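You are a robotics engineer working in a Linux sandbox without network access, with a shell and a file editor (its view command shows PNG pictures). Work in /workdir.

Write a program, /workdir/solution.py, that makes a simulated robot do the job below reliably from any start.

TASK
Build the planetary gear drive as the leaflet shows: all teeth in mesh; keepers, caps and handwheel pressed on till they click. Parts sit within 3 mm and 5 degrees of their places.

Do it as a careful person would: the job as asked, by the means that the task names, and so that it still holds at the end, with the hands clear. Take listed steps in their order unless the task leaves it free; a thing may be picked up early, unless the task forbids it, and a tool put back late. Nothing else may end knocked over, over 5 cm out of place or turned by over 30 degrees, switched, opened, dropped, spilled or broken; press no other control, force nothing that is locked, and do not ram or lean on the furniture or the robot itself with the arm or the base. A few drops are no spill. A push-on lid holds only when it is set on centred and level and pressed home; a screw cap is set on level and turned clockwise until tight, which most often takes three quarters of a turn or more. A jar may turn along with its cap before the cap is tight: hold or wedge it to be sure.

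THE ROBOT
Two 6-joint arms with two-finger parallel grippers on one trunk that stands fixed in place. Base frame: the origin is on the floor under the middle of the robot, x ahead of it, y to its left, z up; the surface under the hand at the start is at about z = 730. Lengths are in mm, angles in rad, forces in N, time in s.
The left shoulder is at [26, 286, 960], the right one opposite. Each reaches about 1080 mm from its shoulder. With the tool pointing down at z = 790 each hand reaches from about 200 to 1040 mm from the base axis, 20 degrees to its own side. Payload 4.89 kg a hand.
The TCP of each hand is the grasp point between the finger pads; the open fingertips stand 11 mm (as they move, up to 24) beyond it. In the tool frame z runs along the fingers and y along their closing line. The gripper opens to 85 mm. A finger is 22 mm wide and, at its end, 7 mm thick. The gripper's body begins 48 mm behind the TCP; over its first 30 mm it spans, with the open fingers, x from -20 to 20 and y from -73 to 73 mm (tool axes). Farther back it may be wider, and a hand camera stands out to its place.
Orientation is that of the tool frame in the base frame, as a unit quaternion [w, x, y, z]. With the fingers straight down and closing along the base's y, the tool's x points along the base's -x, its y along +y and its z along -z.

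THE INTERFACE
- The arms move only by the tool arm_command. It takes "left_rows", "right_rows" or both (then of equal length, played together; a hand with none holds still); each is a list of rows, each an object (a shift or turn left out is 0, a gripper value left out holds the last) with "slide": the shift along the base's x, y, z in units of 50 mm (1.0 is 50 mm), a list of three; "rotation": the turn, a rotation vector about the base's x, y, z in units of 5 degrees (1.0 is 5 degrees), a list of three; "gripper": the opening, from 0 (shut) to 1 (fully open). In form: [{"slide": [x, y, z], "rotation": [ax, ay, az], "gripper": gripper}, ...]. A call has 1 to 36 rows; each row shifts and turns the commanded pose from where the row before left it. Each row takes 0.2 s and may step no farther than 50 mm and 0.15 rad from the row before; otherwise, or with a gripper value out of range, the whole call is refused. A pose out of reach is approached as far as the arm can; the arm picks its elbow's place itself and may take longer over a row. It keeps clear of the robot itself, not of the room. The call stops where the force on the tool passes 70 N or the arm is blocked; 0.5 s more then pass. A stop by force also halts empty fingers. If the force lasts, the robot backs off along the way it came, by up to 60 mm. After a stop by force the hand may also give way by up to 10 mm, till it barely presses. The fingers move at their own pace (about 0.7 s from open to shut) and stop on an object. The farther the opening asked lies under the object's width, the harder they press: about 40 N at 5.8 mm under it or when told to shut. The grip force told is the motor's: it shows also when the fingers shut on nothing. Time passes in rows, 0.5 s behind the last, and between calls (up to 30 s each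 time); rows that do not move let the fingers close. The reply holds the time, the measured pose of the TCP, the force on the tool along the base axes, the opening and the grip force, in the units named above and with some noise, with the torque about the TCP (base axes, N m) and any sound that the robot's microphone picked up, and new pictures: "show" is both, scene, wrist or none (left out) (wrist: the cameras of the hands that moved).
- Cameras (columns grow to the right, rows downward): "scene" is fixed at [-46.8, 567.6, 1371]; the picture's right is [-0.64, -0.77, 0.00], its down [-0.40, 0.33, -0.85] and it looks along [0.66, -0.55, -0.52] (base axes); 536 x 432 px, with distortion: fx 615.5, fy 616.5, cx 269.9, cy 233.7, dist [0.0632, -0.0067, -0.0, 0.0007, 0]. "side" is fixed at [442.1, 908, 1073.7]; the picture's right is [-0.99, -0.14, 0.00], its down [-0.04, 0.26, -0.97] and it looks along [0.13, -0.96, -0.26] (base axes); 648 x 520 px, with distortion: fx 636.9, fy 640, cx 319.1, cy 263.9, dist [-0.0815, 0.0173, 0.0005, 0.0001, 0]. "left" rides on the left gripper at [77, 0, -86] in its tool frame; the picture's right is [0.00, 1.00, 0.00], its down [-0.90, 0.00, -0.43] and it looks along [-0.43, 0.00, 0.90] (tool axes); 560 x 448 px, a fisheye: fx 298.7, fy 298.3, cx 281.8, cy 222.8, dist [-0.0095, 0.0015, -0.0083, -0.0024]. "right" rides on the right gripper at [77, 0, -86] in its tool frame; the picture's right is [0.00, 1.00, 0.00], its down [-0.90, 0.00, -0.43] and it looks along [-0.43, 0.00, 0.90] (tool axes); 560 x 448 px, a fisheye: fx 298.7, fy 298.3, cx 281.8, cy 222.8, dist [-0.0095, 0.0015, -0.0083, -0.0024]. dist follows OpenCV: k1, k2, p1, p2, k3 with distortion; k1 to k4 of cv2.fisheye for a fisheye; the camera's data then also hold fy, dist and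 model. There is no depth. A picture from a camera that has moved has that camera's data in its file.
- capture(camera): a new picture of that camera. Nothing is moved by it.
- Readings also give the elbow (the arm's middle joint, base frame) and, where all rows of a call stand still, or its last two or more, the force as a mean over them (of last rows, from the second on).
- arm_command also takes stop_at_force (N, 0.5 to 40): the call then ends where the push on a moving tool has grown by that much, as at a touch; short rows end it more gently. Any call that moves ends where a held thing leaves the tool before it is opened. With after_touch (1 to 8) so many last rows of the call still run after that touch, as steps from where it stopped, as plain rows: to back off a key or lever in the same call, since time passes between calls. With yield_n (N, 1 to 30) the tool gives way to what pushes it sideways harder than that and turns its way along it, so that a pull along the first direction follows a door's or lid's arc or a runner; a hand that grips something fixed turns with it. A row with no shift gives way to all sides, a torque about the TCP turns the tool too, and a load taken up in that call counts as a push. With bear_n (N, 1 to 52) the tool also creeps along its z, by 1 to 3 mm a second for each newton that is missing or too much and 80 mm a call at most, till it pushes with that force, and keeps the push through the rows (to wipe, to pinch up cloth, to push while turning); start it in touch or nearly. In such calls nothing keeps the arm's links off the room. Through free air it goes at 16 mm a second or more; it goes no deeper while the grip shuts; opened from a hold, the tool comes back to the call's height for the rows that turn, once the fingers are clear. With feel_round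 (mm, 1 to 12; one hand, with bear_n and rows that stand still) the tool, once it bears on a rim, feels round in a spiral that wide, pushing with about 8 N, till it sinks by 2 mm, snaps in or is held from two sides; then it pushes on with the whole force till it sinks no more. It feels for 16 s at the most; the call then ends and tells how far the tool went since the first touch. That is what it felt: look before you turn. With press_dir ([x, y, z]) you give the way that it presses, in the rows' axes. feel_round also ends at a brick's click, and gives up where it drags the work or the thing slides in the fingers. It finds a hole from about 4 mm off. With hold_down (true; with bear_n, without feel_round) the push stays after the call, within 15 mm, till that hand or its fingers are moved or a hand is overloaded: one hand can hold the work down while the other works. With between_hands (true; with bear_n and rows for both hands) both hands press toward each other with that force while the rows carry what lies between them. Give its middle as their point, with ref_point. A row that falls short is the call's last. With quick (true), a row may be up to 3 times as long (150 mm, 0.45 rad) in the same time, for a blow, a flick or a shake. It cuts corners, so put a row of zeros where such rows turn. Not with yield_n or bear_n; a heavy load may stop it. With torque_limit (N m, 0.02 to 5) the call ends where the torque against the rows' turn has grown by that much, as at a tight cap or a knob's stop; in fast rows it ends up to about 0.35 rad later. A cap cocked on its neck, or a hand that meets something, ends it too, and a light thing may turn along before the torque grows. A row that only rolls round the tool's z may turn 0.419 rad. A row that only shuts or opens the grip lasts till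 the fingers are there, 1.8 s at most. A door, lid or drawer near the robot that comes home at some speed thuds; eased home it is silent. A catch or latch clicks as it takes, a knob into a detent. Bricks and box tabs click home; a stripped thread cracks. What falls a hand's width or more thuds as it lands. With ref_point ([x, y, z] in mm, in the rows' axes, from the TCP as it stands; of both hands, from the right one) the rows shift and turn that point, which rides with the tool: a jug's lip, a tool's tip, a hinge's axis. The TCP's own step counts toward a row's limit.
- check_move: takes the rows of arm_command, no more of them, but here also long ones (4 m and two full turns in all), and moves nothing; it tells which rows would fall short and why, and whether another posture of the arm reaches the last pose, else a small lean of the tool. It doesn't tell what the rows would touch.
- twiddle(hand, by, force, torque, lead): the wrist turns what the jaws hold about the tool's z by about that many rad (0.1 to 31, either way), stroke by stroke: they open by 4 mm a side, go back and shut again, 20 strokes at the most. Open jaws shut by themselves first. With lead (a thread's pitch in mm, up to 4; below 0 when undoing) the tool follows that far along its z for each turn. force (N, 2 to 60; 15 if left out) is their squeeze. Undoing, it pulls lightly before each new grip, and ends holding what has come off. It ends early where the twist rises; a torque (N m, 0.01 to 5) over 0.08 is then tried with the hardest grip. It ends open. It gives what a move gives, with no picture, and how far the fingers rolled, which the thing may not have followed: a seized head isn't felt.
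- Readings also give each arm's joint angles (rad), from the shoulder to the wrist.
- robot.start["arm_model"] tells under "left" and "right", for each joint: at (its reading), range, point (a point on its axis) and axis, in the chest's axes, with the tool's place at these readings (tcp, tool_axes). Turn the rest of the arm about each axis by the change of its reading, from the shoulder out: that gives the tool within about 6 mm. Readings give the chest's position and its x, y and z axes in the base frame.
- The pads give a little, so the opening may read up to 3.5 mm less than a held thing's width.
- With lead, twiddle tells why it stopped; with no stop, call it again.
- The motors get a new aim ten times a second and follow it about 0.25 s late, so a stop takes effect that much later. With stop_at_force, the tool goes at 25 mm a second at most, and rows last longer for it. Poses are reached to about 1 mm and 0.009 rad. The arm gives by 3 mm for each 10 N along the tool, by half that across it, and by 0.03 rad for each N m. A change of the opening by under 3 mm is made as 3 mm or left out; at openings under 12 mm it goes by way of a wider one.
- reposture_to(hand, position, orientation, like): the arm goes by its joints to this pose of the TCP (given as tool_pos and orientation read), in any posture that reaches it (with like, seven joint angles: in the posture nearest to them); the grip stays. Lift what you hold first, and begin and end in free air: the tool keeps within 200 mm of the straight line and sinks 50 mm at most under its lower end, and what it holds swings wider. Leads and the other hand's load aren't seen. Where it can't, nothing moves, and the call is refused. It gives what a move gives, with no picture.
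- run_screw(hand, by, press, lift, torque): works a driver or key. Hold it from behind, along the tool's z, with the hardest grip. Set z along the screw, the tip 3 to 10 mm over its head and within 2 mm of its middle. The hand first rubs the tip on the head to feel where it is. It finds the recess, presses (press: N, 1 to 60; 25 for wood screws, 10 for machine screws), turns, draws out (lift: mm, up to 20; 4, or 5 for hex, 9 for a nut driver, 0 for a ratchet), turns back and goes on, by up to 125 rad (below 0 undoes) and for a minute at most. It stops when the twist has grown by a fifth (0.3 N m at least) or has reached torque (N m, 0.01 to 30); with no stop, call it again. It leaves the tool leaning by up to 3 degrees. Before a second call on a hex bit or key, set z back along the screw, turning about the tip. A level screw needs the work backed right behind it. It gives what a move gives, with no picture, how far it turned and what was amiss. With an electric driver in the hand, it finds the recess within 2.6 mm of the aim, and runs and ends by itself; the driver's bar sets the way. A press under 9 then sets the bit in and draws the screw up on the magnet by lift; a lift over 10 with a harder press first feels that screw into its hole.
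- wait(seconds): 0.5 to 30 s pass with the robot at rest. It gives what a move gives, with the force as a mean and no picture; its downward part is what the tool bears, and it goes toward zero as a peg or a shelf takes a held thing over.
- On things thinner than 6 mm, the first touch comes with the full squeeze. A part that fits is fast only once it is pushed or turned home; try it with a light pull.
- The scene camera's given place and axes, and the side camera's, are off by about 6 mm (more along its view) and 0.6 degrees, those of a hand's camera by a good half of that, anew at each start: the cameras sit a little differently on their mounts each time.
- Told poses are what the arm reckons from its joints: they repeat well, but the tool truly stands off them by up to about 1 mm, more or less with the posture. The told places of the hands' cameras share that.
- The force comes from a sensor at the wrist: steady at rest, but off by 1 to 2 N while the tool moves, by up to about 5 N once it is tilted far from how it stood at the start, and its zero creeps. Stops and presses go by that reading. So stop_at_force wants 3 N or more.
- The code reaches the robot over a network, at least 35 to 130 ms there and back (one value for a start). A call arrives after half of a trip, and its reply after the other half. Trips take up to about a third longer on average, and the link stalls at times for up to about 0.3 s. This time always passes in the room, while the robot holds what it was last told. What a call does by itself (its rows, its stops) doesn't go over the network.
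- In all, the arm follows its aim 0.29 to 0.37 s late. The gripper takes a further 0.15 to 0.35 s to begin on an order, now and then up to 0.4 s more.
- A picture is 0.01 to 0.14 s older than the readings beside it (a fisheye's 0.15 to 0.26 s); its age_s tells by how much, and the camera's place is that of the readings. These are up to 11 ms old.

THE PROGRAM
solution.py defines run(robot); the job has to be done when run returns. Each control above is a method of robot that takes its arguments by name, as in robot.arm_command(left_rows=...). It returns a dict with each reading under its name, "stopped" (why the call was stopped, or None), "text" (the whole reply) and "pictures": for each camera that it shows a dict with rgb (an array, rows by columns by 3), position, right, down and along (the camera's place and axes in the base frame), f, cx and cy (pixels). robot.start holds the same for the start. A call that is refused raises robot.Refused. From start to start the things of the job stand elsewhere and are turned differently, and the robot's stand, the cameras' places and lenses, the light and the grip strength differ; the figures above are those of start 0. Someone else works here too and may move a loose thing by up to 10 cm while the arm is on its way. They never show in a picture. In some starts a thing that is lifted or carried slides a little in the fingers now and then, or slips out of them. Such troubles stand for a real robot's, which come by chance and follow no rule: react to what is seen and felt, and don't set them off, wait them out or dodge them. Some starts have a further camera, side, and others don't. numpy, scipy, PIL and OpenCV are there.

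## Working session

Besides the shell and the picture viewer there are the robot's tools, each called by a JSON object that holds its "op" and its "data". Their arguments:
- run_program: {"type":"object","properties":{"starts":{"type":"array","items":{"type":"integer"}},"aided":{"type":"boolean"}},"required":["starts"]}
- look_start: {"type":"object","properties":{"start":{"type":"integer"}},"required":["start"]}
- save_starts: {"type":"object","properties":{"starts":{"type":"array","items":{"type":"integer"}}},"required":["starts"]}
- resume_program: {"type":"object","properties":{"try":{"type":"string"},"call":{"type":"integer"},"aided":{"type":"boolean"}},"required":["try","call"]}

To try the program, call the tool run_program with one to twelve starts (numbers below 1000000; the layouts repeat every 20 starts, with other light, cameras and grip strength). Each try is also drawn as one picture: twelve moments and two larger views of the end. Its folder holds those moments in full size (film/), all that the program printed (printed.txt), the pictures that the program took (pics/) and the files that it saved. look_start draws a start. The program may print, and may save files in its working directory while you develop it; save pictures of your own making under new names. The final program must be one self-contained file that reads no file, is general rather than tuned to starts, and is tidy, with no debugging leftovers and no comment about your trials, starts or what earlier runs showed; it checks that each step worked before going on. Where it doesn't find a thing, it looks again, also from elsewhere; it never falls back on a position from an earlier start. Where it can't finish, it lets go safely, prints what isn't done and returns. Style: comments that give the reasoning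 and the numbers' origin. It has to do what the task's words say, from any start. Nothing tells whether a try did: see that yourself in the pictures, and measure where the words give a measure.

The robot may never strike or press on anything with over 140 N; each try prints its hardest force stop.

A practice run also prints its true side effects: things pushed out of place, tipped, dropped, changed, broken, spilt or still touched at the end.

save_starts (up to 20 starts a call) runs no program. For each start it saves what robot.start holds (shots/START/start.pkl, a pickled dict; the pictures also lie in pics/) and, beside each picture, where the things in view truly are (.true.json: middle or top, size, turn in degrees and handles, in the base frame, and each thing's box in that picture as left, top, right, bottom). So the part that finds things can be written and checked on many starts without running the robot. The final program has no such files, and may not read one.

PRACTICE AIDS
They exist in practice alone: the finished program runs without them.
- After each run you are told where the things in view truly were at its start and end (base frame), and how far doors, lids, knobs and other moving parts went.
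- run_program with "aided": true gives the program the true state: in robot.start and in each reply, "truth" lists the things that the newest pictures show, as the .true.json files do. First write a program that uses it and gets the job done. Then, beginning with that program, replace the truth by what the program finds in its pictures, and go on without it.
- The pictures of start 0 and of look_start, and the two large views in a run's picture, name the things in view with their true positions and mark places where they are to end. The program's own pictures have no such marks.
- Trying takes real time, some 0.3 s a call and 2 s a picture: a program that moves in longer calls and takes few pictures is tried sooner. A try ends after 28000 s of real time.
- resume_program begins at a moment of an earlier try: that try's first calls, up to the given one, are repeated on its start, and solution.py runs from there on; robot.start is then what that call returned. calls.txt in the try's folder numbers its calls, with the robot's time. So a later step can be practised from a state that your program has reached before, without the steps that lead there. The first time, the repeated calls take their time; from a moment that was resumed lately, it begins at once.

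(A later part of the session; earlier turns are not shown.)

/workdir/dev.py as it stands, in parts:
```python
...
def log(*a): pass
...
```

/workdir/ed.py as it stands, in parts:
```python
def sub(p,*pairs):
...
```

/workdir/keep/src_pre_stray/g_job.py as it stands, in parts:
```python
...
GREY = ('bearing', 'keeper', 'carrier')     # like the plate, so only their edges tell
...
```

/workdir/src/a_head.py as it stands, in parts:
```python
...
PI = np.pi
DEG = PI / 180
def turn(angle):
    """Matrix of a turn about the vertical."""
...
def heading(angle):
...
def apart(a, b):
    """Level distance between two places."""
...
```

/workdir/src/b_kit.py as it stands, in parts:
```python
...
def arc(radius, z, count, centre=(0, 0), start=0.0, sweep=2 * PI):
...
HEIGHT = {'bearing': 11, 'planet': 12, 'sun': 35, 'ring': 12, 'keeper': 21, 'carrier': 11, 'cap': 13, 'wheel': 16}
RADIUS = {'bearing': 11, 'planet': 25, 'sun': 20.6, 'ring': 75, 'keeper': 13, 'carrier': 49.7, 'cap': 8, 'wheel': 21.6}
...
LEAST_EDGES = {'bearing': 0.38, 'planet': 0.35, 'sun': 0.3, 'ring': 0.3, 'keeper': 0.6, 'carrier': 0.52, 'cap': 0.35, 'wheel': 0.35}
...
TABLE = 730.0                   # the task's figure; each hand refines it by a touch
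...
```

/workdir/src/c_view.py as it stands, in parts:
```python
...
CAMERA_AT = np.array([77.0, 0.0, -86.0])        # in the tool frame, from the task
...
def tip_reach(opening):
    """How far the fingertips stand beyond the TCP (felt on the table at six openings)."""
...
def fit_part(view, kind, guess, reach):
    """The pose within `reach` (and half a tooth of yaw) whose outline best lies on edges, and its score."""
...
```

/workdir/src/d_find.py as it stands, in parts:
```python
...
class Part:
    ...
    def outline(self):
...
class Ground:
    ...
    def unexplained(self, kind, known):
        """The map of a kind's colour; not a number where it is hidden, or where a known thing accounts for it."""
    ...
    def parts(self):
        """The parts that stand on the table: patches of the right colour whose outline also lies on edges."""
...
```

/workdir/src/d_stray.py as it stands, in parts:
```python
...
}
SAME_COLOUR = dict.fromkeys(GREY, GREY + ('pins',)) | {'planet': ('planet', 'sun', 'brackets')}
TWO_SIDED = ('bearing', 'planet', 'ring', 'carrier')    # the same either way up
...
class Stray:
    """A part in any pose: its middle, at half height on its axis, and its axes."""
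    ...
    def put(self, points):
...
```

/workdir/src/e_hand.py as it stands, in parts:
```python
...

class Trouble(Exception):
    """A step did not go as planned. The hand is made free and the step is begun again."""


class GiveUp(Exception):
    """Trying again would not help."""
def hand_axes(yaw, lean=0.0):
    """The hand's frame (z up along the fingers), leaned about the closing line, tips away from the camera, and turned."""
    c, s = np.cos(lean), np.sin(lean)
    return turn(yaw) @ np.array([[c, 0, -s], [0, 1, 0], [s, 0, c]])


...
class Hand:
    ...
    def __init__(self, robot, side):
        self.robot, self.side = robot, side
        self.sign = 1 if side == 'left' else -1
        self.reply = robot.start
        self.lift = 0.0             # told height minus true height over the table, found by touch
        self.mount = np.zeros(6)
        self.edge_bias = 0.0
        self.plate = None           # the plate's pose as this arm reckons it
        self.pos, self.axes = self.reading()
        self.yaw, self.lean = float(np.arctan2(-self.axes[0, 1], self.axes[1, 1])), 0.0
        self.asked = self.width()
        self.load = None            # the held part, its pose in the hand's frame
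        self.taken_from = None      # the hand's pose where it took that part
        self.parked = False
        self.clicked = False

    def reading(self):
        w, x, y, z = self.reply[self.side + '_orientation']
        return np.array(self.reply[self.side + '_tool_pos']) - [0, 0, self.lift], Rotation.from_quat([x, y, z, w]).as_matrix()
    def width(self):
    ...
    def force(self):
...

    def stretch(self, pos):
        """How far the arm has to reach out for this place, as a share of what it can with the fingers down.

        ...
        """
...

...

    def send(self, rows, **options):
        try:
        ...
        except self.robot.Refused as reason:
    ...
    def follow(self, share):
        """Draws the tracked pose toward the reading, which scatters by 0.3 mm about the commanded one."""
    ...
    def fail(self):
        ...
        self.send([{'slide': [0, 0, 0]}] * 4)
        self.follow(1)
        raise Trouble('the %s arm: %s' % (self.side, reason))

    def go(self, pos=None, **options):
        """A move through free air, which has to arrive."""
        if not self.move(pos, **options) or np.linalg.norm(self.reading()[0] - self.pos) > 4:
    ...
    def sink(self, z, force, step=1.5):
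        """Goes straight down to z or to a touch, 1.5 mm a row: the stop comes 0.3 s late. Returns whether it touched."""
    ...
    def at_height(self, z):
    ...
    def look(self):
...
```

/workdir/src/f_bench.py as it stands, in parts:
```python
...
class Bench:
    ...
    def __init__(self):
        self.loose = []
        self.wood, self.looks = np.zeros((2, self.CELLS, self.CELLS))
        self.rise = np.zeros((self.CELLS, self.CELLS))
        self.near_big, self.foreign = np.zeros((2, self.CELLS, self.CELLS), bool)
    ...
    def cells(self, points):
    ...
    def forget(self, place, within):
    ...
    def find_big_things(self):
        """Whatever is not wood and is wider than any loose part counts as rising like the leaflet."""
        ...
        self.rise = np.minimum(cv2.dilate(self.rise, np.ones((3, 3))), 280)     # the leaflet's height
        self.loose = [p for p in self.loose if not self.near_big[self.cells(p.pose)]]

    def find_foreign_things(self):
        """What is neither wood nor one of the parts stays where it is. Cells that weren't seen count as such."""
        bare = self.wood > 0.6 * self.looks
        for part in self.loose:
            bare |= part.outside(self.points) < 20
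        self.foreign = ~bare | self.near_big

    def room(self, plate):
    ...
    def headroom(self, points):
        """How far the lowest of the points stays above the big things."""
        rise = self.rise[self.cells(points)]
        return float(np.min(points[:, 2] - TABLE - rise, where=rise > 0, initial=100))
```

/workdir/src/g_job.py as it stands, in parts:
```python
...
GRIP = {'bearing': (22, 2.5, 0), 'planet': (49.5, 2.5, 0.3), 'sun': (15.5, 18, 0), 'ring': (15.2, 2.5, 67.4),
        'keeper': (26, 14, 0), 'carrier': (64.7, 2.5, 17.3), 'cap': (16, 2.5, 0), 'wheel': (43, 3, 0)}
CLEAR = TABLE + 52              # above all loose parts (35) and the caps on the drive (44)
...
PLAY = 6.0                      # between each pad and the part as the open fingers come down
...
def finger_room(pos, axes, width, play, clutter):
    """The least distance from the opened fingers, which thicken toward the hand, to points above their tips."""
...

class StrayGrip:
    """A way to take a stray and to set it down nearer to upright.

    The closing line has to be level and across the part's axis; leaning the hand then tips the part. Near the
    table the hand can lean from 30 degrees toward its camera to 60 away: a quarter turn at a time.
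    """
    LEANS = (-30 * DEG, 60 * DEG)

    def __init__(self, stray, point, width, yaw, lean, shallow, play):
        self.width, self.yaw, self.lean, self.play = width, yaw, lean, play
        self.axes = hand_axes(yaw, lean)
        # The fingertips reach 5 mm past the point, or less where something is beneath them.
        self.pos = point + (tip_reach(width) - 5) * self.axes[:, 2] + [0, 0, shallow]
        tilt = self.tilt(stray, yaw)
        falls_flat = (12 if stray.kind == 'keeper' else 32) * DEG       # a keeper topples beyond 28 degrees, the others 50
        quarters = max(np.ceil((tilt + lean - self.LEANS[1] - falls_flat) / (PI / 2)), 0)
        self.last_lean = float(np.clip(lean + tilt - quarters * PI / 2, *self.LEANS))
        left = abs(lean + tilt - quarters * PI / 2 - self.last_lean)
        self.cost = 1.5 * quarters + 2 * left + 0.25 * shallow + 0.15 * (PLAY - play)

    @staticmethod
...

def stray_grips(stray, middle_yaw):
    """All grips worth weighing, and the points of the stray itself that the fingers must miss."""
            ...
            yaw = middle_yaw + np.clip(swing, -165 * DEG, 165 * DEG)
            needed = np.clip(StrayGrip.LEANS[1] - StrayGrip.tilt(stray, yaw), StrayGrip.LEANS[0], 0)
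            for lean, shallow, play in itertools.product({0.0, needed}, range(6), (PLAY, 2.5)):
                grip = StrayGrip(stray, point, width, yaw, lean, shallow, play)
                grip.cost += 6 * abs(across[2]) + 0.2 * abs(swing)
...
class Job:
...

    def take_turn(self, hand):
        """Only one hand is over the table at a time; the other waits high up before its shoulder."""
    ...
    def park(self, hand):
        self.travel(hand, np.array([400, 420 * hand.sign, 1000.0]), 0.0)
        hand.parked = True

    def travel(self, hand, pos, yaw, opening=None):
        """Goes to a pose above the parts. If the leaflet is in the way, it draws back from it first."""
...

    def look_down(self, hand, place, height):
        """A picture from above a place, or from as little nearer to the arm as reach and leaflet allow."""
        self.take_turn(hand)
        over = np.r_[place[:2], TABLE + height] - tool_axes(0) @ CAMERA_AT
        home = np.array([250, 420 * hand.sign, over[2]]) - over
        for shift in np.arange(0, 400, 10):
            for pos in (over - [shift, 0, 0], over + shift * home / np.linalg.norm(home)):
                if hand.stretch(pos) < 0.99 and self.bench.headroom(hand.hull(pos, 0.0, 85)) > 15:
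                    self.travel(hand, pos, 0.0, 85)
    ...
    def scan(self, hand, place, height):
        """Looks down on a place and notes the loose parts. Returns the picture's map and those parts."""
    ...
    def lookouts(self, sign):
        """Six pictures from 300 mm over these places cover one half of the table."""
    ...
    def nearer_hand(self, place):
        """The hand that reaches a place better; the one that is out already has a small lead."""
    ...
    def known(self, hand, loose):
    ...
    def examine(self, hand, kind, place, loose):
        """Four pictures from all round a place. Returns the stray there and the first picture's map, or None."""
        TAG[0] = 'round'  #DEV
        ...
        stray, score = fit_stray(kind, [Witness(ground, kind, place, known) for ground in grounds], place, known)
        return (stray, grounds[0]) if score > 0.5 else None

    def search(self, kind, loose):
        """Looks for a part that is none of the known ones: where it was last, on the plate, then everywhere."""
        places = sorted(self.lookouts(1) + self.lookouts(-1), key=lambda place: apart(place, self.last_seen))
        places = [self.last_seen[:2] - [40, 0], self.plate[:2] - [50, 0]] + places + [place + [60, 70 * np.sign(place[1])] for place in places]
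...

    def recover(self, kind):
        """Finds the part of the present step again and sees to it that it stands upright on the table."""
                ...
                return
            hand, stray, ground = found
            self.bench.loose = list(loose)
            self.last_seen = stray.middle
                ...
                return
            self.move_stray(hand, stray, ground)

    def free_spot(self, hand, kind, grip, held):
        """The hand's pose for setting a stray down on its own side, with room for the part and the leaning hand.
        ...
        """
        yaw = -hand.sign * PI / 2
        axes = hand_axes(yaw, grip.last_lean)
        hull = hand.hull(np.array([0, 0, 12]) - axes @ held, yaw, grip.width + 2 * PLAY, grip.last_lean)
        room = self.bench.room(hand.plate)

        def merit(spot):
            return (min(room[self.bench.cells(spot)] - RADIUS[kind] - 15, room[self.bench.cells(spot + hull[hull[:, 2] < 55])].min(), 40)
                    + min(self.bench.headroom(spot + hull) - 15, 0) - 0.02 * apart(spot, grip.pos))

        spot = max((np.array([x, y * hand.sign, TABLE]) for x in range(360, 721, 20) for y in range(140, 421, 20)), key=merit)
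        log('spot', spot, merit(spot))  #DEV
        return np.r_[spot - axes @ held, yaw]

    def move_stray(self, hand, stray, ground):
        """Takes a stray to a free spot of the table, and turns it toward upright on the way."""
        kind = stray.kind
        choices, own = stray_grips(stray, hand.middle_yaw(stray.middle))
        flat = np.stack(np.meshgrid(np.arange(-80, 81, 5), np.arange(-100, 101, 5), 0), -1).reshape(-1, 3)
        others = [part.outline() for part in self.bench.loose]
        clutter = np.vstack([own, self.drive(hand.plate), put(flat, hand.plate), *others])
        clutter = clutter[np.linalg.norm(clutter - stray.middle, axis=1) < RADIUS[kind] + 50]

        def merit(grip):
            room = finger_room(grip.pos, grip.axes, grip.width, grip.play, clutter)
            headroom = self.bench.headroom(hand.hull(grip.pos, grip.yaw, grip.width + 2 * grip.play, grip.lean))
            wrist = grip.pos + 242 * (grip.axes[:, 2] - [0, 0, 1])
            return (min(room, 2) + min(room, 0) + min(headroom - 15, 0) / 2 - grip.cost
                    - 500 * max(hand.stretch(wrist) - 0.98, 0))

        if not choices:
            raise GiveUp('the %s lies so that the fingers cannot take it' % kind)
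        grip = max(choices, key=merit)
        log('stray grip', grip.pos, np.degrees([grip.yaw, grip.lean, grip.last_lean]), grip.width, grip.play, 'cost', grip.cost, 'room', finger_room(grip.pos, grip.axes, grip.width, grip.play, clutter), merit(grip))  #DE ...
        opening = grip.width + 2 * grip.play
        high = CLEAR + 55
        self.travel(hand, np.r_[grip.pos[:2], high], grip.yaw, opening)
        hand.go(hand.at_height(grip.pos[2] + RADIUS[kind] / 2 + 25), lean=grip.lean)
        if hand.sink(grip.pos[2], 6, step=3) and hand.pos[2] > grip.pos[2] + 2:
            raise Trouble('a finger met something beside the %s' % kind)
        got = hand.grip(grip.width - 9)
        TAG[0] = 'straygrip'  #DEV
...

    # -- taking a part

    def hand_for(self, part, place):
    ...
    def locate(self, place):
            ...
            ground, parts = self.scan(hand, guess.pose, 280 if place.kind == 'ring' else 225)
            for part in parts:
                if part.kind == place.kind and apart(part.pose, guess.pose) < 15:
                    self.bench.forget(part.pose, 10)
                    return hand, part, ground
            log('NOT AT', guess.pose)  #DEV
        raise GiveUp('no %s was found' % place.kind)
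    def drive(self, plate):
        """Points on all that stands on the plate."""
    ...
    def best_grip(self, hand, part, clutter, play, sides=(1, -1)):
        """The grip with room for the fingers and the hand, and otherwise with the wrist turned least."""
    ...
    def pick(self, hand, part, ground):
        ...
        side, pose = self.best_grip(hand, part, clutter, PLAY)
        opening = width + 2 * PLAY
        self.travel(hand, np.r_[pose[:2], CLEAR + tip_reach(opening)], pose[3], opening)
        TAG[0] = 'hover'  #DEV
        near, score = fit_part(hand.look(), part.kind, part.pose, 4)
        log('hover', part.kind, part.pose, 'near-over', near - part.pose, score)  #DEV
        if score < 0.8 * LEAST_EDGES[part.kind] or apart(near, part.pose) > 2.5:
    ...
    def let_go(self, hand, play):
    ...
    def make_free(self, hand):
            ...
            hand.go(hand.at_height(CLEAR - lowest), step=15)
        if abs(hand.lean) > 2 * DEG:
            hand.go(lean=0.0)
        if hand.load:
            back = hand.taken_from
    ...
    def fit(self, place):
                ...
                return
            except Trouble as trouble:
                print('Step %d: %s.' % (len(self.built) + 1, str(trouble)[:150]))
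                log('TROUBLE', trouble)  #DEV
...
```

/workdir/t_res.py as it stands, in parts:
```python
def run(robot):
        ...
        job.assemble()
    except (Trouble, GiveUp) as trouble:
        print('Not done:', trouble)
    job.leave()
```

View /workdir/v/a.png

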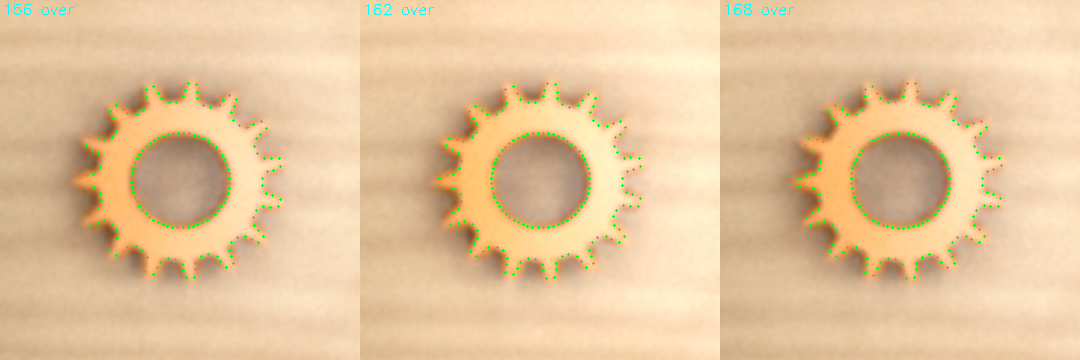

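```bash
cd /workdir && cp -r src keep/src_021 && cat ed.py && python3 - <<'E'
from ed import *
sub('src/e_hand.py',
(between('src/e_hand.py','    def stretch(self, pos):','    def send(self'),
'''    def wrist(self, pos, axes=np.eye(3)):
        """The arm's heading, and its three wrist joints from the hand back to the forearm's end."""
        first = pos[:3] + WRIST[0] * axes[:, 2]
        x, y, _ = first - self.shoulder
        way = np.arctan2(y, x) + self.sign * np.arcsin(min(WRIST[2] / np.hypot(x, y), 1))
        left = heading(way + PI / 2)
        back = np.cross(axes[:, 2], left)
        second = first + WRIST[1] * back / np.linalg.norm(back)
        return way, np.array([first, second, second + WRIST[2] * self.sign * left])

    def stretch(self, pos, axes=np.eye(3)):
        """How far the arm has to reach out for this pose, as a share of what it can."""
        return float(np.linalg.norm(self.wrist(pos, axes)[1][2] - self.shoulder) / REACH)

    def hull(self, pos, yaw, opening, lean=0.0):
        """Points on the outside of the fingers, the gripper's body, the camera, the load and the wrist."""
        corners = np.array([[11, opening / 2 + 7, -tip_reach(opening)], [14, opening / 2 + 25, 15], [20, 73, 48]])
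        points = [corners * [a, b, 1] for a in (1, -1) for b in (1, -1)]
        points += [arc(45, 85, 8)[:, :3], arc(60, 140, 8)[:, :3], arc(30, 65, 8, (-CAMERA_AT[0], 0))[:, :3]]
        if self.load:
            points.append(self.load.outline()[::8] - [0, 0, 8])
        axes = hand_axes(yaw, lean)
        housings = self.wrist(pos, axes)[1][:, None] + HOUSING * np.vstack([np.eye(3), -np.eye(3)])
        return np.vstack([np.vstack(points) @ axes.T + pos, *housings])

'''),
('''class Trouble(Exception):''',
'''# From the arm model: the left arm's shoulder axis, the wrist's offsets, and the 817 mm of links at the elbow's stop.
SHOULDER = np.array([60.0, 420.0, 960.0])
WRIST = (242.0, 100.0, 127.0)
REACH = 808.0
HOUSING = 50.0                  # how far a wrist joint's housing stands out


class Trouble(Exception):'''),
('''leaned about the closing line, tips away from the camera, and turned."""''','''leaned about the closing line toward the camera's side, and turned."""'''),
('''        self.reply = robot.start
''','''        self.shoulder = SHOULDER * [1, self.sign, 1]
        self.reply = robot.start
'''),
('''        self.clicked = False

''','''        self.clicked = False
        self.was_blocked = False

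'''),
('''        self.follow(1)
        raise Trouble('the %s arm: %s' % (self.side, reason))''',
'''        self.follow(1)
        if self.was_blocked and 'blocked' in reason:
            raise GiveUp('something unseen is in the way of the %s arm' % self.side)
        self.was_blocked |= 'blocked' in reason
        raise Trouble('the %s arm: %s' % (self.side, reason))'''),
)
sub('src/f_bench.py',
('''        self.loose = []
        self.wood,''','''        self.loose = []
        self.ends = (-np.inf, np.inf)       # the table's, along y; a wall may stand right at them
        self.wood,'''),
('''        self.loose = [p for p in self.loose if not self.near_big[self.cells(p.pose)]]

    def find_foreign''','''        self.loose = [p for p in self.loose if not self.near_big[self.cells(p.pose)]]
        table = self.points[0, (self.wood > 0.6 * self.looks).sum(0) > 40, 1]
        self.ends = (table.min() - 10, table.max() + 10)        # the maps lie 12 mm up, which draws far things in

    def find_foreign'''),
('''        self.foreign = ~bare | self.near_big
''','''        specks = np.ones((2, 2), np.uint8)
        foreign = cv2.morphologyEx(np.uint8(~bare | self.near_big), cv2.MORPH_OPEN, specks)
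        self.foreign = cv2.dilate(foreign, np.ones((5, 5))) > 0
'''),
('''        """How far the lowest of the points stays above the big things."""
        rise = self.rise[self.cells(points)]
        return float(np.min(points[:, 2] - TABLE - rise, where=rise > 0, initial=100))''',
'''        """How far the nearest of the points stays above the big things and inside the table's ends."""
        rise = self.rise[self.cells(points)]
        sideways = min(points[:, 1].min() - self.ends[0], self.ends[1] - points[:, 1].max(), 100)
        return float(np.min(points[:, 2] - TABLE - rise, where=rise > 0, initial=sideways))'''),
)
sub('src/d_stray.py',
("""SAME_COLOUR = dict.fromkeys(GREY, GREY + ('pins',)) | {""","""SAME_COLOUR = dict.fromkeys(GREY, GREY + ('pins', 'cap')) | {"""))
sub('src/g_job.py',
(between('src/g_job.py','class StrayGrip:','def stray_grips('),
'''class StrayGrip:
    """A way to take a stray and to set it down nearer to upright.

    The closing line has to be level and across the part's axis; leaning the hand then tips the part.
    """
    MOST_LEAN = 45 * DEG        # a little farther, and the camera meets the table

    def __init__(self, stray, point, width, yaw, lean, shallow, play):
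        self.width, self.yaw, self.lean, self.play = width, yaw, lean, play
        self.axes = hand_axes(yaw, lean)
        # The fingertips reach 5 mm past the point, or less where something is beneath them.
        self.pos = point + (tip_reach(width) - 5) * self.axes[:, 2] + [0, 0, shallow]
        tilt = np.arctan2(stray.axes[:, 2] @ heading(yaw), stray.axes[2, 2])
        upright = lean + (tilt + PI / 4) % (PI if stray.kind in TWO_SIDED else 2 * PI) - PI / 4
        # What tilt is left, the part loses by its weight, or else in a further turn.
        self.last_lean = float(np.clip(upright, -self.MOST_LEAN, self.MOST_LEAN))
        self.cost = 4 * abs(upright - self.last_lean) + abs(lean) + 0.25 * shallow + 0.15 * (PLAY - play)


'''),
('''            needed = np.clip(StrayGrip.LEANS[1] - StrayGrip.tilt(stray, yaw), StrayGrip.LEANS[0], 0)
            for lean, shallow, play in itertools.product({0.0, needed}, range(6), (PLAY, 2.5)):
''','''            for lean, shallow, play in itertools.product(np.linspace(-StrayGrip.MOST_LEAN, 0, 4), range(8), (PLAY, 2.5)):
'''),
('''np.array([400, 420 * hand.sign, 1000.0])''','''np.array([400, 380 * hand.sign, 1000.0])'''),
(between('src/g_job.py','    def travel(','    def look_down('),
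'''    def travel(self, hand, pos, yaw, opening=None, lean=0.0):
        """Goes to a pose above the parts. If the leaflet or a wall is in the way, it draws back from that first."""
        def room(pose):
            return self.bench.headroom(hand.hull(pose[:3], pose[3], max(hand.width(), opening or 0), pose[4]))

        def least_room(way):
            return min(room(pose) for a, b in zip(way, way[1:]) for pose in np.linspace(a, b, 12))

        start, end = np.r_[hand.pos, hand.yaw, hand.lean], np.r_[pos, yaw, lean]
        needed = min(12, room(start) - 4, room(end) - 4)
        way = [start, end]
        if least_room(way) < needed:
            shifts = [back * np.array(d) for back in range(40, 240, 40) for d in ([1, 0, 0, 0, 0], [0, hand.sign, 0, 0, 0])]
            way = max(([start, start - shift, end - shift, end] for shift in shifts), key=lambda way: min(least_room(way), needed))
        for pose in way[1:]:
            hand.go(pose[:3], yaw=pose[3], lean=pose[4], opening=opening, rest=int(pose is end))

'''),
('''as little nearer to the arm as reach and leaflet allow."""''','''as little aside as reach, leaflet and wall allow."""'''),
('''        home = np.array([250, 420 * hand.sign, over[2]]) - over
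''','''        home = np.array([250, hand.shoulder[1], over[2]]) - over
'''),
('''(over - [shift, 0, 0], over + shift * home / np.linalg.norm(home)):''','''(over - [shift, 0, 0], over + shift * home / np.linalg.norm(home), over - [0, shift * hand.sign, 0]):'''),
('''        return (stray, grounds[0]) if score > 0.5 else None''','''        return stray if score > 0.5 and not self.bench.foreign[self.bench.cells(stray.middle)] else None'''),
('''Returns the stray there and the first picture's map, or None."""''','''Returns the stray there, or None."""'''),
(between('src/g_job.py','        places = sorted(self.lookouts(1)','    def recover('),
'''        lookouts = sorted(self.lookouts(1) + self.lookouts(-1), key=lambda place: apart(place, self.last_seen))
        between = [place + [60, 70 * np.sign(place[1] - self.plate[1])] for place in lookouts]
        examined = []
        for place in [self.last_seen[:2] - [40, 0], self.plate[:2] - [50, 0]] + lookouts + between:
            hand = self.nearer_hand(place + [60, 0])
            TAG[0] = 'search'  #DEV
            ground = self.scan(hand, place, 270)[0]
            like = ground.unexplained(kind, self.known(hand, loose))
            like[self.bench.foreign[self.bench.cells(ground.points)]] = 0
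            blobs = ground.blobs(kind, like, 0.25)
            log('blobs', place, [(p[:2].round().tolist(), round(s, 2)) for p, s in blobs])  #DEV
            for guess, _ in blobs[:3]:
                if all(apart(guess, other) > 10 for other in examined):
                    examined.append(guess)
                    hand = self.nearer_hand(guess)
                    stray = self.examine(hand, kind, guess, loose)
                    if stray:
                        return hand, stray
        return None

'''),
('''            hand, stray, ground = found
''','''            hand, stray = found
'''),
('''self.move_stray(hand, stray, ground)

    def free_spot''','''self.move_stray(hand, stray)

    def free_spot'''),
(between('src/g_job.py','''        yaw = -hand.sign * PI / 2
''','''    # -- taking a part'''),
'''        yaw = -hand.sign * PI / 2
        axes = hand_axes(yaw, grip.last_lean)
        room = self.bench.room(hand.plate)

        def merit(spot):
            pos = spot + [0, 0, 12] - axes @ held
            hull = hand.hull(pos, yaw, grip.width + 2 * PLAY, grip.last_lean)
            low = hull[hull[:, 2] < CLEAR]
            return (min(room[self.bench.cells(spot)] - RADIUS[kind] - 15, room[self.bench.cells(low)].min(), 40)
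                    + 10 * min(self.bench.headroom(hull) - 30, 0) - 1000 * max(hand.stretch(pos, axes) - 0.9, 0)
                    - 0.02 * apart(spot, grip.pos))

        spots = [np.array([x, y * hand.sign, TABLE]) for x in range(400, 721, 20) for y in range(100, 421, 20)]
        spot = max(spots, key=merit)
        log('spot', spot, merit(spot))  #DEV
        return np.r_[spot - axes @ held, yaw]

    def stray_grip(self, hand, stray):
        """The grip with room for fingers and wrist that brings a stray nearest to upright."""
        choices, own = stray_grips(stray, hand.wrist(stray.middle)[0])
        flat = np.mgrid[-80:81:5, -100:101:5, :1].reshape(3, -1).T
        clutter = np.vstack([own, self.drive(hand.plate), put(flat, hand.plate)] + [part.outline() for part in self.bench.loose])
        clutter = clutter[np.linalg.norm(clutter - stray.middle, axis=1) < RADIUS[stray.kind] + 50]

        def merit(grip):
            room = finger_room(grip.pos, grip.axes, grip.width, grip.play, clutter)
            return min(room, 2) + min(room, 0) - grip.cost

        for grip in sorted(choices, key=merit, reverse=True):
            if self.fits(hand, grip.pos, grip.yaw, grip.width + 2 * grip.play, grip.lean, 12):
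                log('stray grip', grip.pos, np.degrees([grip.yaw, grip.lean, grip.last_lean]), grip.width, grip.play, 'cost', grip.cost, merit(grip))  #DEV
                return grip
        raise GiveUp('the %s lies where the fingers cannot take it' % stray.kind)

    def move_stray(self, hand, stray):
        """Takes a stray to a free spot of the table, and turns it toward upright on the way."""
        kind = stray.kind
        grip = self.stray_grip(hand, stray)
        opening = grip.width + 2 * grip.play
        high = CLEAR + 55           # a part on edge hangs this far down
        self.travel(hand, np.r_[grip.pos[:2], high], grip.yaw, opening, grip.lean)
        hand.go(hand.at_height(grip.pos[2] + RADIUS[kind] / 2 + 25))
        if hand.sink(grip.pos[2], 6, step=3) and hand.pos[2] > grip.pos[2] + 2:
            raise Trouble('a finger met something beside the %s' % kind)
        got = hand.grip(grip.width - 9)
        TAG[0] = 'straygrip'  #DEV
        hand.look()  #DEV
        if abs(got - grip.width) > 4:
            hand.grip(opening)
            raise Trouble('the fingers closed to %.0f mm on the %s' % (got, kind))
        held = (stray.middle - grip.pos) @ grip.axes
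        pose = self.free_spot(hand, kind, grip, held)
        hand.load = Part(kind, [*(held - [0, 0, HEIGHT[kind] / 2]), 0])
        hand.taken_from = np.r_[pose[:2], TABLE - hand.load.pose[2], pose[3]]
        hand.go(hand.at_height(high), step=15, rest=0)
        self.travel(hand, np.r_[pose[:2], high], pose[3], lean=grip.last_lean)
        hand.sink(pose[2] + HEIGHT[kind] / 2 + min(RADIUS[kind], 25) + 5, 6, step=4)
        hand.sink(pose[2], 4)
        self.last_seen = hand.pos + hand_axes(hand.yaw, hand.lean) @ held
        log('set down', self.last_seen, hand.force())  #DEV
        self.let_go(hand, 4)

'''),
('''    def take_turn(self, hand):''','''    def fits(self, hand, pos, yaw, opening, lean, margin):
        """Whether the arm reaches a pose and keeps a margin from the big things there."""
        return (hand.stretch(pos, hand_axes(yaw, lean)) < 0.99
                and self.bench.headroom(hand.hull(pos, yaw, opening, lean)) > margin)

    def take_turn(self, hand):'''),
('''                if hand.stretch(pos) < 0.99 and self.bench.headroom(hand.hull(pos, 0.0, 85)) > 15:''','''                if self.fits(hand, pos, 0.0, 85, 0.0, 15):'''),
('''            for part in parts:
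                if part.kind == place.kind and apart(part.pose, guess.pose) < 15:
                    self.bench.forget(part.pose, 10)
                    return hand, part, ground
''','''            # The lamp's glare can wash out a part's colour; where one is known to be, clear edges are enough.
            pose, edges = fit_part(ground.view, place.kind, guess.pose, 3)
            if edges > LEAST_EDGES[place.kind] + 0.15:
                parts.append(Part(place.kind, pose))
            for part in parts:
                if part.kind == place.kind and apart(part.pose, guess.pose) < 15:
                    self.bench.forget(part.pose, 10)
                    return hand, part, ground
'''),
('''        opening = width + 2 * PLAY
        self.travel(hand, np.r_[pose[:2], CLEAR''','''        opening = width + 2 * PLAY
        if not self.fits(hand, pose[:3], pose[3], opening, 0.0, 4):
            self.move_stray(hand, Stray(part.kind, part.pose[:3] + [0, 0, HEIGHT[part.kind] / 2], turn(part.pose[3])))
            raise Trouble('the %s first had to be fetched with the hand leaning' % part.kind)
        self.travel(hand, np.r_[pose[:2], CLEAR'''),
('''        if abs(hand.lean) > 2 * DEG:
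            hand.go(lean=0.0)
''',''),
('''            except Trouble as trouble:
                print('While leaving''','''            except (Trouble, GiveUp) as trouble:
                print('While leaving'''),
)
E
cat > t_room.py <<'E'
from dev import *
import gzip,os
class R:
    def __init__(s,k): s.start=pickle.load(open(f'shots/{k}/start.pkl','rb'))
best={}
for d in sorted(glob.glob('runs/0*_start*')):
    if os.path.exists(d+'/state0.gz'): best[int(d.split('start')[1])%20]=d
def load(s):
    job=Job(R(s)); hs,b,built,n=pickle.load(gzip.open(best[s]+'/state0.gz'))
    for h,d in zip(job.hands,hs): h.plate=d['plate']
    job.plate=hs[0]['plate']; job.bench.wood=b['wood'].astype(float); job.bench.looks=b['looks'].astype(float); job.bench.loose=[Part(*p) for p in b['loose']]
    job.bench.find_big_things(); job.bench.find_foreign_things(); return job
if __name__=='__main__':
  ims=[]
  for s in range(20):
    job=load(s); out=[]
    for p in job.bench.loose:
        hand=job.hand_for(p,Part(p.kind,(0,0,0,0)))
        clutter=np.vstack([q.outline() for q in job.bench.loose if q is not p])
        side,pose=job.best_grip(hand,p,clutter,PLAY)
        out.append((round(job.bench.headroom(hand.hull(pose[:3],pose[3],GRIP[p.kind][0]+12))),round(hand.stretch(pose),2),p.kind))
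    print(s,np.array(job.bench.ends)-job.plate[1],sorted(out)[:2],max(o[1] for o in out),[p.kind for p in job.bench.loose if job.bench.foreign[job.bench.cells(p.pose)]])
    ims.append((job.bench.foreign*200).astype(np.uint8)[::-1,::-1][80:330,40:380])
  cv2.imwrite('v/a.png',np.vstack([np.hstack(ims[i:i+5]) for i in range(0,10,5)]))
E
python3 t_room.py
```

```text
def sub(p,*pairs):
    p='/workdir/src/'+p; s=open(p).read()
    for a,b in pairs:
        assert s.count(a)==1,(p,a,s.count(a))
        s=s.replace(a,b)
    open(p,'w').write(s)
def between(p,a,b):
    s=open('/workdir/src/'+p).read(); i=s.index(a); return s[i:s.index(b,i)]Traceback (most recent call last):
  File "<stdin>", line 3, in <module>
  File "/workdir/ed.py", line 8, in between
    s=open('/workdir/src/'+p).read(); i=s.index(a); return s[i:s.index(b,i)]
      ~~~~^^^^^^^^^^^^^^^^^^^
FileNotFoundError: [Errno 2] No such file or directory: '/workdir/src/src/e_hand.py'
Traceback (most recent call last):
  File "/workdir/t_room.py", line 22, in <module>
    print(s,np.array(job.bench.ends)-job.plate[1],sorted(out)[:2],max(o[1] for o in out),[p.kind for p in job.bench.loose if job.bench.foreign[job.bench.cells(p.pose)]])
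                     ^^^^^^^^^^^^^^
AttributeError: 'Bench' object has no attribute 'ends'
```

View /workdir/v/a.png

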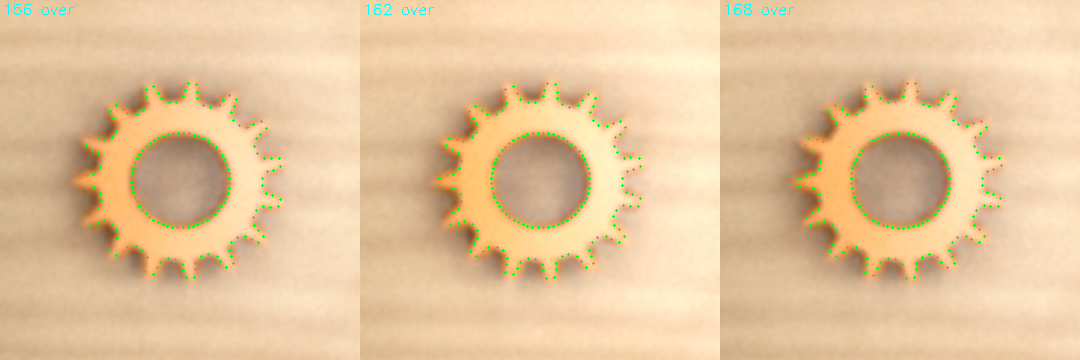

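```bash
cd /workdir && cat > p1.py <<'E'
from ed import *
sub('e_hand.py',
(between('e_hand.py','    def stretch(self, pos):','    def send(self'),
'''    def wrist(self, pos, axes=np.eye(3)):
        """The arm's heading, and its three wrist joints from the hand back to the forearm's end."""
        first = pos[:3] + WRIST[0] * axes[:, 2]
        x, y, _ = first - self.shoulder
        way = np.arctan2(y, x) + self.sign * np.arcsin(min(WRIST[2] / np.hypot(x, y), 1))
        left = heading(way + PI / 2)
        back = np.cross(axes[:, 2], left)
        second = first + WRIST[1] * back / np.linalg.norm(back)
        return way, np.array([first, second, second + WRIST[2] * self.sign * left])

    def stretch(self, pos, axes=np.eye(3)):
        """How far the arm has to reach out for this pose, as a share of what it can."""
        return float(np.linalg.norm(self.wrist(pos, axes)[1][2] - self.shoulder) / REACH)

    def hull(self, pos, yaw, opening, lean=0.0):
        """Points on the outside of the fingers, the gripper's body, the camera, the load and the wrist."""
        corners = np.array([[11, opening / 2 + 7, -tip_reach(opening)], [14, opening / 2 + 25, 15], [20, 73, 48]])
        points = [corners * [a, b, 1] for a in (1, -1) for b in (1, -1)]
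        points += [arc(45, 85, 8)[:, :3], arc(60, 140, 8)[:, :3], arc(30, 65, 8, (-CAMERA_AT[0], 0))[:, :3]]
        if self.load:
            points.append(self.load.outline()[::8] - [0, 0, 8])
        axes = hand_axes(yaw, lean)
        housings = self.wrist(pos, axes)[1][:, None] + HOUSING * np.vstack([np.eye(3), -np.eye(3)])
        return np.vstack([np.vstack(points) @ axes.T + pos, *housings])

'''),
('''class Trouble(Exception):''',
'''# From the arm model: the left arm's shoulder axis, the wrist's offsets, and the 817 mm of links, slightly bent.
SHOULDER = np.array([60.0, 420.0, 960.0])
WRIST = (242.0, 100.0, 127.0)
REACH = 808.0
HOUSING = 50.0                  # how far a wrist joint's housing stands out


class Trouble(Exception):'''),
('''leaned about the closing line, tips away from the camera, and turned."""''','''leaned about the closing line toward the camera's side, and turned."""'''),
('''        self.reply = robot.start
''','''        self.shoulder = SHOULDER * [1, self.sign, 1]
        self.reply = robot.start
'''),
('''        self.clicked = False

''','''        self.clicked = False
        self.was_blocked = False

'''),
('''        self.follow(1)
        raise Trouble('the %s arm: %s' % (self.side, reason))''',
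'''        self.follow(1)
        if self.was_blocked and 'blocked' in reason:
            raise GiveUp('something unseen is in the way of the %s arm' % self.side)
        self.was_blocked |= 'blocked' in reason
        raise Trouble('the %s arm: %s' % (self.side, reason))'''),
)
sub('f_bench.py',
('''        self.loose = []
        self.wood,''','''        self.loose = []
        self.ends = (-np.inf, np.inf)       # the table's, along y; a wall may stand right at them
        self.wood,'''),
('''        self.loose = [p for p in self.loose if not self.near_big[self.cells(p.pose)]]

    def find_foreign''','''        self.loose = [p for p in self.loose if not self.near_big[self.cells(p.pose)]]
        table = self.points[0, (self.wood > 0.6 * self.looks).sum(0) > 40, 1]
        self.ends = (table.min() - 10, table.max() + 10)        # the maps lie 12 mm up, which draws far things in

    def find_foreign'''),
('''        self.foreign = ~bare | self.near_big
''','''        foreign = cv2.morphologyEx(np.uint8(~bare | self.near_big), cv2.MORPH_OPEN, np.ones((3, 3)))
        self.foreign = cv2.dilate(foreign, np.ones((5, 5))) > 0
'''),
('''        """How far the lowest of the points stays above the big things."""
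        rise = self.rise[self.cells(points)]
        return float(np.min(points[:, 2] - TABLE - rise, where=rise > 0, initial=100))''',
'''        """How far the nearest of the points stays above the big things and inside the table's ends."""
        rise = self.rise[self.cells(points)]
        sideways = min(points[:, 1].min() - self.ends[0], self.ends[1] - points[:, 1].max(), 100)
        return float(np.min(points[:, 2] - TABLE - rise, where=rise > 0, initial=sideways))'''),
)
sub('d_stray.py',
("""SAME_COLOUR = dict.fromkeys(GREY, GREY + ('pins',)) | {""","""SAME_COLOUR = dict.fromkeys(GREY, GREY + ('pins', 'cap')) | {"""))
sub('g_job.py',
(between('g_job.py','class StrayGrip:','def stray_grips('),
'''class StrayGrip:
    """A way to take a stray and to set it down nearer to upright.

    The closing line has to be level and across the part's axis; leaning the hand then tips the part.
    """
    MOST_LEAN = 45 * DEG        # a little farther, and the camera meets the table

    def __init__(self, stray, point, width, yaw, lean, shallow, play):
        self.width, self.yaw, self.lean, self.play = width, yaw, lean, play
        self.axes = hand_axes(yaw, lean)
        # The fingertips reach 5 mm past the point, or less where something is beneath them.
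        self.pos = point + (tip_reach(width) - 5) * self.axes[:, 2] + [0, 0, shallow]
        tilt = np.arctan2(stray.axes[:, 2] @ heading(yaw), stray.axes[2, 2])
        upright = lean + (tilt + PI / 4) % (PI if stray.kind in TWO_SIDED else 2 * PI) - PI / 4
        # What tilt is left, the part loses by its weight, or else in a further turn.
        self.last_lean = float(np.clip(upright, -self.MOST_LEAN, self.MOST_LEAN))
        self.cost = 4 * abs(upright - self.last_lean) + abs(lean) + 0.25 * shallow + 0.15 * (PLAY - play)


'''),
('''            needed = np.clip(StrayGrip.LEANS[1] - StrayGrip.tilt(stray, yaw), StrayGrip.LEANS[0], 0)
            for lean, shallow, play in itertools.product({0.0, needed}, range(6), (PLAY, 2.5)):
''','''            for lean, shallow, play in itertools.product(np.linspace(-StrayGrip.MOST_LEAN, 0, 4), range(8), (PLAY, 2.5)):
'''),
('''np.array([400, 420 * hand.sign, 1000.0])''','''np.array([400, 380 * hand.sign, 1000.0])'''),
(between('g_job.py','    def travel(','    def look_down('),
'''    def travel(self, hand, pos, yaw, opening=None, lean=0.0):
        """Goes to a pose above the parts. If the leaflet or a wall is in the way, it draws back from that first."""
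        def room(pose):
            return self.bench.headroom(hand.hull(pose[:3], pose[3], max(hand.width(), opening or 0), pose[4]))

        def least_room(way):
            return min(room(pose) for a, b in zip(way, way[1:]) for pose in np.linspace(a, b, 12))

        start, end = np.r_[hand.pos, hand.yaw, hand.lean], np.r_[pos, yaw, lean]
        needed = min(12, room(start) - 4, room(end) - 4)
        way = [start, end]
        if least_room(way) < needed:
            shifts = [back * np.array(d) for back in range(40, 240, 40) for d in ([1, 0, 0, 0, 0], [0, hand.sign, 0, 0, 0])]
            way = max(([start, start - shift, end - shift, end] for shift in shifts), key=lambda way: min(least_room(way), needed))
        for pose in way[1:]:
            hand.go(pose[:3], yaw=pose[3], lean=pose[4], opening=opening, rest=int(pose is end))

'''),
('''as little nearer to the arm as reach and leaflet allow."""''','''as little aside as reach, leaflet and wall allow."""'''),
('''        home = np.array([250, 420 * hand.sign, over[2]]) - over
''','''        home = np.array([250, hand.shoulder[1], over[2]]) - over
'''),
('''(over - [shift, 0, 0], over + shift * home / np.linalg.norm(home)):''','''(over - [shift, 0, 0], over + shift * home / np.linalg.norm(home), over - [0, shift * hand.sign, 0]):'''),
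('''        return (stray, grounds[0]) if score > 0.5 else None''','''        return stray if score > 0.5 and not self.bench.foreign[self.bench.cells(stray.middle)] else None'''),
('''Returns the stray there and the first picture's map, or None."""''','''Returns the stray there, or None."""'''),
(between('g_job.py','        places = sorted(self.lookouts(1)','    def recover('),
'''        lookouts = sorted(self.lookouts(1) + self.lookouts(-1), key=lambda place: apart(place, self.last_seen))
        between = [place + [60, 70 * np.sign(place[1] - self.plate[1])] for place in lookouts]
        examined = []
        for place in [self.last_seen[:2] - [40, 0], self.plate[:2] - [50, 0]] + lookouts + between:
            hand = self.nearer_hand(place + [60, 0])
            TAG[0] = 'search'  #DEV
            ground = self.scan(hand, place, 270)[0]
            like = ground.unexplained(kind, self.known(hand, loose))
            like[self.bench.foreign[self.bench.cells(ground.points)]] = 0
            blobs = ground.blobs(kind, like, 0.25)
            log('blobs', place, [(p[:2].round().tolist(), round(s, 2)) for p, s in blobs])  #DEV
            for guess, _ in blobs[:3]:
                if all(apart(guess, other) > 10 for other in examined):
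                    examined.append(guess)
                    hand = self.nearer_hand(guess)
                    stray = self.examine(hand, kind, guess, loose)
                    if stray:
                        return hand, stray
        return None

'''),
('''            hand, stray, ground = found
''','''            hand, stray = found
'''),
('''self.move_stray(hand, stray, ground)

    def free_spot''','''self.move_stray(hand, stray)

    def free_spot'''),
(between('g_job.py','''        yaw = -hand.sign * PI / 2
''','''    # -- taking a part'''),
'''        yaw = -hand.sign * PI / 2
        axes = hand_axes(yaw, grip.last_lean)
        room = self.bench.room(hand.plate)

        def merit(spot):
            pos = spot + [0, 0, 12] - axes @ held
            hull = hand.hull(pos, yaw, grip.width + 2 * PLAY, grip.last_lean)
            low = hull[hull[:, 2] < CLEAR]
            return (min(room[self.bench.cells(spot)] - RADIUS[kind] - 15, room[self.bench.cells(low)].min(), 40)
                    + 10 * min(self.bench.headroom(hull) - 30, 0) - 1000 * max(hand.stretch(pos, axes) - 0.9, 0)
                    - 0.02 * apart(spot, grip.pos))

        spots = [np.array([x, y * hand.sign, TABLE]) for x in range(400, 721, 20) for y in range(100, 421, 20)]
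        spot = max(spots, key=merit)
        log('spot', spot, merit(spot))  #DEV
        return np.r_[spot - axes @ held, yaw]

    def stray_grip(self, hand, stray):
        """The grip with room for fingers and wrist that brings a stray nearest to upright."""
        choices, own = stray_grips(stray, hand.wrist(stray.middle)[0])
        flat = np.mgrid[-80:81:5, -100:101:5, :1].reshape(3, -1).T
        clutter = np.vstack([own, self.drive(hand.plate), put(flat, hand.plate)] + [part.outline() for part in self.bench.loose])
        clutter = clutter[np.linalg.norm(clutter - stray.middle, axis=1) < RADIUS[stray.kind] + 50]

        def merit(grip):
            room = finger_room(grip.pos, grip.axes, grip.width, grip.play, clutter)
            return min(room, 2) + min(room, 0) - grip.cost

        for grip in sorted(choices, key=merit, reverse=True):
            if self.fits(hand, grip.pos, grip.yaw, grip.width + 2 * grip.play, grip.lean, 12):
                log('stray grip', grip.pos, np.degrees([grip.yaw, grip.lean, grip.last_lean]), grip.width, grip.play, 'cost', grip.cost, merit(grip))  #DEV
                return grip
        raise GiveUp('the %s lies where the fingers cannot take it' % stray.kind)

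    def move_stray(self, hand, stray):
        """Takes a stray to a free spot of the table, and turns it toward upright on the way."""
        kind = stray.kind
        grip = self.stray_grip(hand, stray)
        opening = grip.width + 2 * grip.play
        high = CLEAR + 55           # a part on edge hangs this far down
        self.travel(hand, np.r_[grip.pos[:2], high], grip.yaw, opening, grip.lean)
        hand.go(hand.at_height(grip.pos[2] + RADIUS[kind] / 2 + 25))
        if hand.sink(grip.pos[2], 6, step=3) and hand.pos[2] > grip.pos[2] + 2:
            raise Trouble('a finger met something beside the %s' % kind)
        got = hand.grip(grip.width - 9)
        TAG[0] = 'straygrip'  #DEV
        hand.look()  #DEV
        if abs(got - grip.width) > 4:
            hand.grip(opening)
            raise Trouble('the fingers closed to %.0f mm on the %s' % (got, kind))
        held = (stray.middle - grip.pos) @ grip.axes
        pose = self.free_spot(hand, kind, grip, held)
        hand.load = Part(kind, [*(held - [0, 0, HEIGHT[kind] / 2]), 0])
        hand.taken_from = np.r_[pose[:2], TABLE - hand.load.pose[2], pose[3]]
        hand.go(hand.at_height(high), step=15, rest=0)
        self.travel(hand, np.r_[pose[:2], high], pose[3], lean=grip.last_lean)
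        hand.sink(pose[2] + HEIGHT[kind] / 2 + min(RADIUS[kind], 25) + 5, 6, step=4)
        hand.sink(pose[2], 4)
        self.last_seen = hand.pos + hand_axes(hand.yaw, hand.lean) @ held
        log('set down', self.last_seen, hand.force())  #DEV
        self.let_go(hand, 4)

'''),
('''    def take_turn(self, hand):''','''    def fits(self, hand, pos, yaw, opening, lean, margin):
        """Whether the arm reaches a pose and keeps a margin from the big things there."""
        return (hand.stretch(pos, hand_axes(yaw, lean)) < 0.99
                and self.bench.headroom(hand.hull(pos, yaw, opening, lean)) > margin)

    def take_turn(self, hand):'''),
('''                if hand.stretch(pos) < 0.99 and self.bench.headroom(hand.hull(pos, 0.0, 85)) > 15:''','''                if self.fits(hand, pos, 0.0, 85, 0.0, 15):'''),
('''            for part in parts:
                if part.kind == place.kind and apart(part.pose, guess.pose) < 15:
''','''            # The lamp's glare can wash out a part's colour; where one is known to be, clear edges are enough.
            pose, edges = fit_part(ground.view, place.kind, guess.pose, 3)
            if edges > LEAST_EDGES[place.kind] + 0.15:
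                parts.append(Part(place.kind, pose))
            for part in parts:
                if part.kind == place.kind and apart(part.pose, guess.pose) < 15:
'''),
('''        opening = width + 2 * PLAY
        self.travel(hand, np.r_[pose[:2], CLEAR''','''        opening = width + 2 * PLAY
        if not self.fits(hand, pose[:3], pose[3], opening, 0.0, 4):
            self.move_stray(hand, Stray(part.kind, part.pose[:3] + [0, 0, HEIGHT[part.kind] / 2], turn(part.pose[3])))
            raise Trouble('the %s first had to be fetched with the hand leaning' % part.kind)
        self.travel(hand, np.r_[pose[:2], CLEAR'''),
('''        if abs(hand.lean) > 2 * DEG:
            hand.go(lean=0.0)
''',''),
('''            except Trouble as trouble:
                print('While leaving''','''            except (Trouble, GiveUp) as trouble:
                print('While leaving'''),
)
E
python3 p1.py && python3 t_room.py
```

```text
0 [-599.98  612.02] [(88, 0.56, 'keeper'), (93, 0.83, 'keeper')] 0.87 []
1 [-599.86  612.14] [(22, 0.81, 'cap'), (100, 0.25, 'planet')] 0.81 []
2 [-603.71  612.29] [(60, 0.84, 'carrier'), (76, 0.37, 'cap')] 0.88 []
3 [-601.  619.] [(100, 0.42, 'bearing'), (100, 0.43, 'sun')] 0.85 []
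4 [-603.81  604.19] [(34, 0.41, 'wheel'), (93, 0.7, 'sun')] 0.83 []
5 [-601.7  610.3] [(83, 0.49, 'planet'), (84, 0.31, 'bearing')] 0.86 []
6 [-599.4  616.6] [(-53, 0.55, 'bearing'), (-44, 0.49, 'bearing')] 0.89 []
7 [-599.98  612.02] [(59, 0.54, 'bearing'), (100, 0.25, 'bearing')] 0.82 []
8 [-600.52  603.48] [(-72, 0.61, 'bearing'), (49, 0.66, 'wheel')] 0.99 []
9 [-600.23  615.77] [(62, 0.56, 'bearing'), (77, 0.91, 'keeper')] 0.91 []
10 [-599.6  604.4] [(54, 0.74, 'wheel'), (63, 0.5, 'cap')] 0.97 []
11 [-599.98  608.02] [(42, 0.71, 'cap'), (52, 0.31, 'keeper')] 0.89 []
12 [-599.97  612.03] [(68, 0.46, 'cap'), (81, 0.89, 'cap')] 0.89 []
13 [-599.84  608.16] [(56, 0.61, 'carrier'), (81, 0.91, 'cap')] 0.91 []
14 [-599.74  612.26] [(96, 0.83, 'bearing'), (100, 0.45, 'cap')] 0.85 []
15 [-602.31  609.69] [(-56, 0.41, 'bearing'), (81, 0.82, 'bearing')] 0.84 []
16 [-602.24  605.76] [(84, 0.79, 'ring'), (100, 0.47, 'bearing')] 0.89 []
17 [-599.88  612.12] [(-58, 0.55, 'bearing'), (67, 0.41, 'cap')] 0.96 []
18 [-601.65  614.35] [(47, 0.5, 'keeper'), (73, 0.61, 'cap')] 0.78 []
19 [-602.46  609.54] [(61, 0.42, 'planet'), (100, 0.2, 'bearing')] 0.84 []
```

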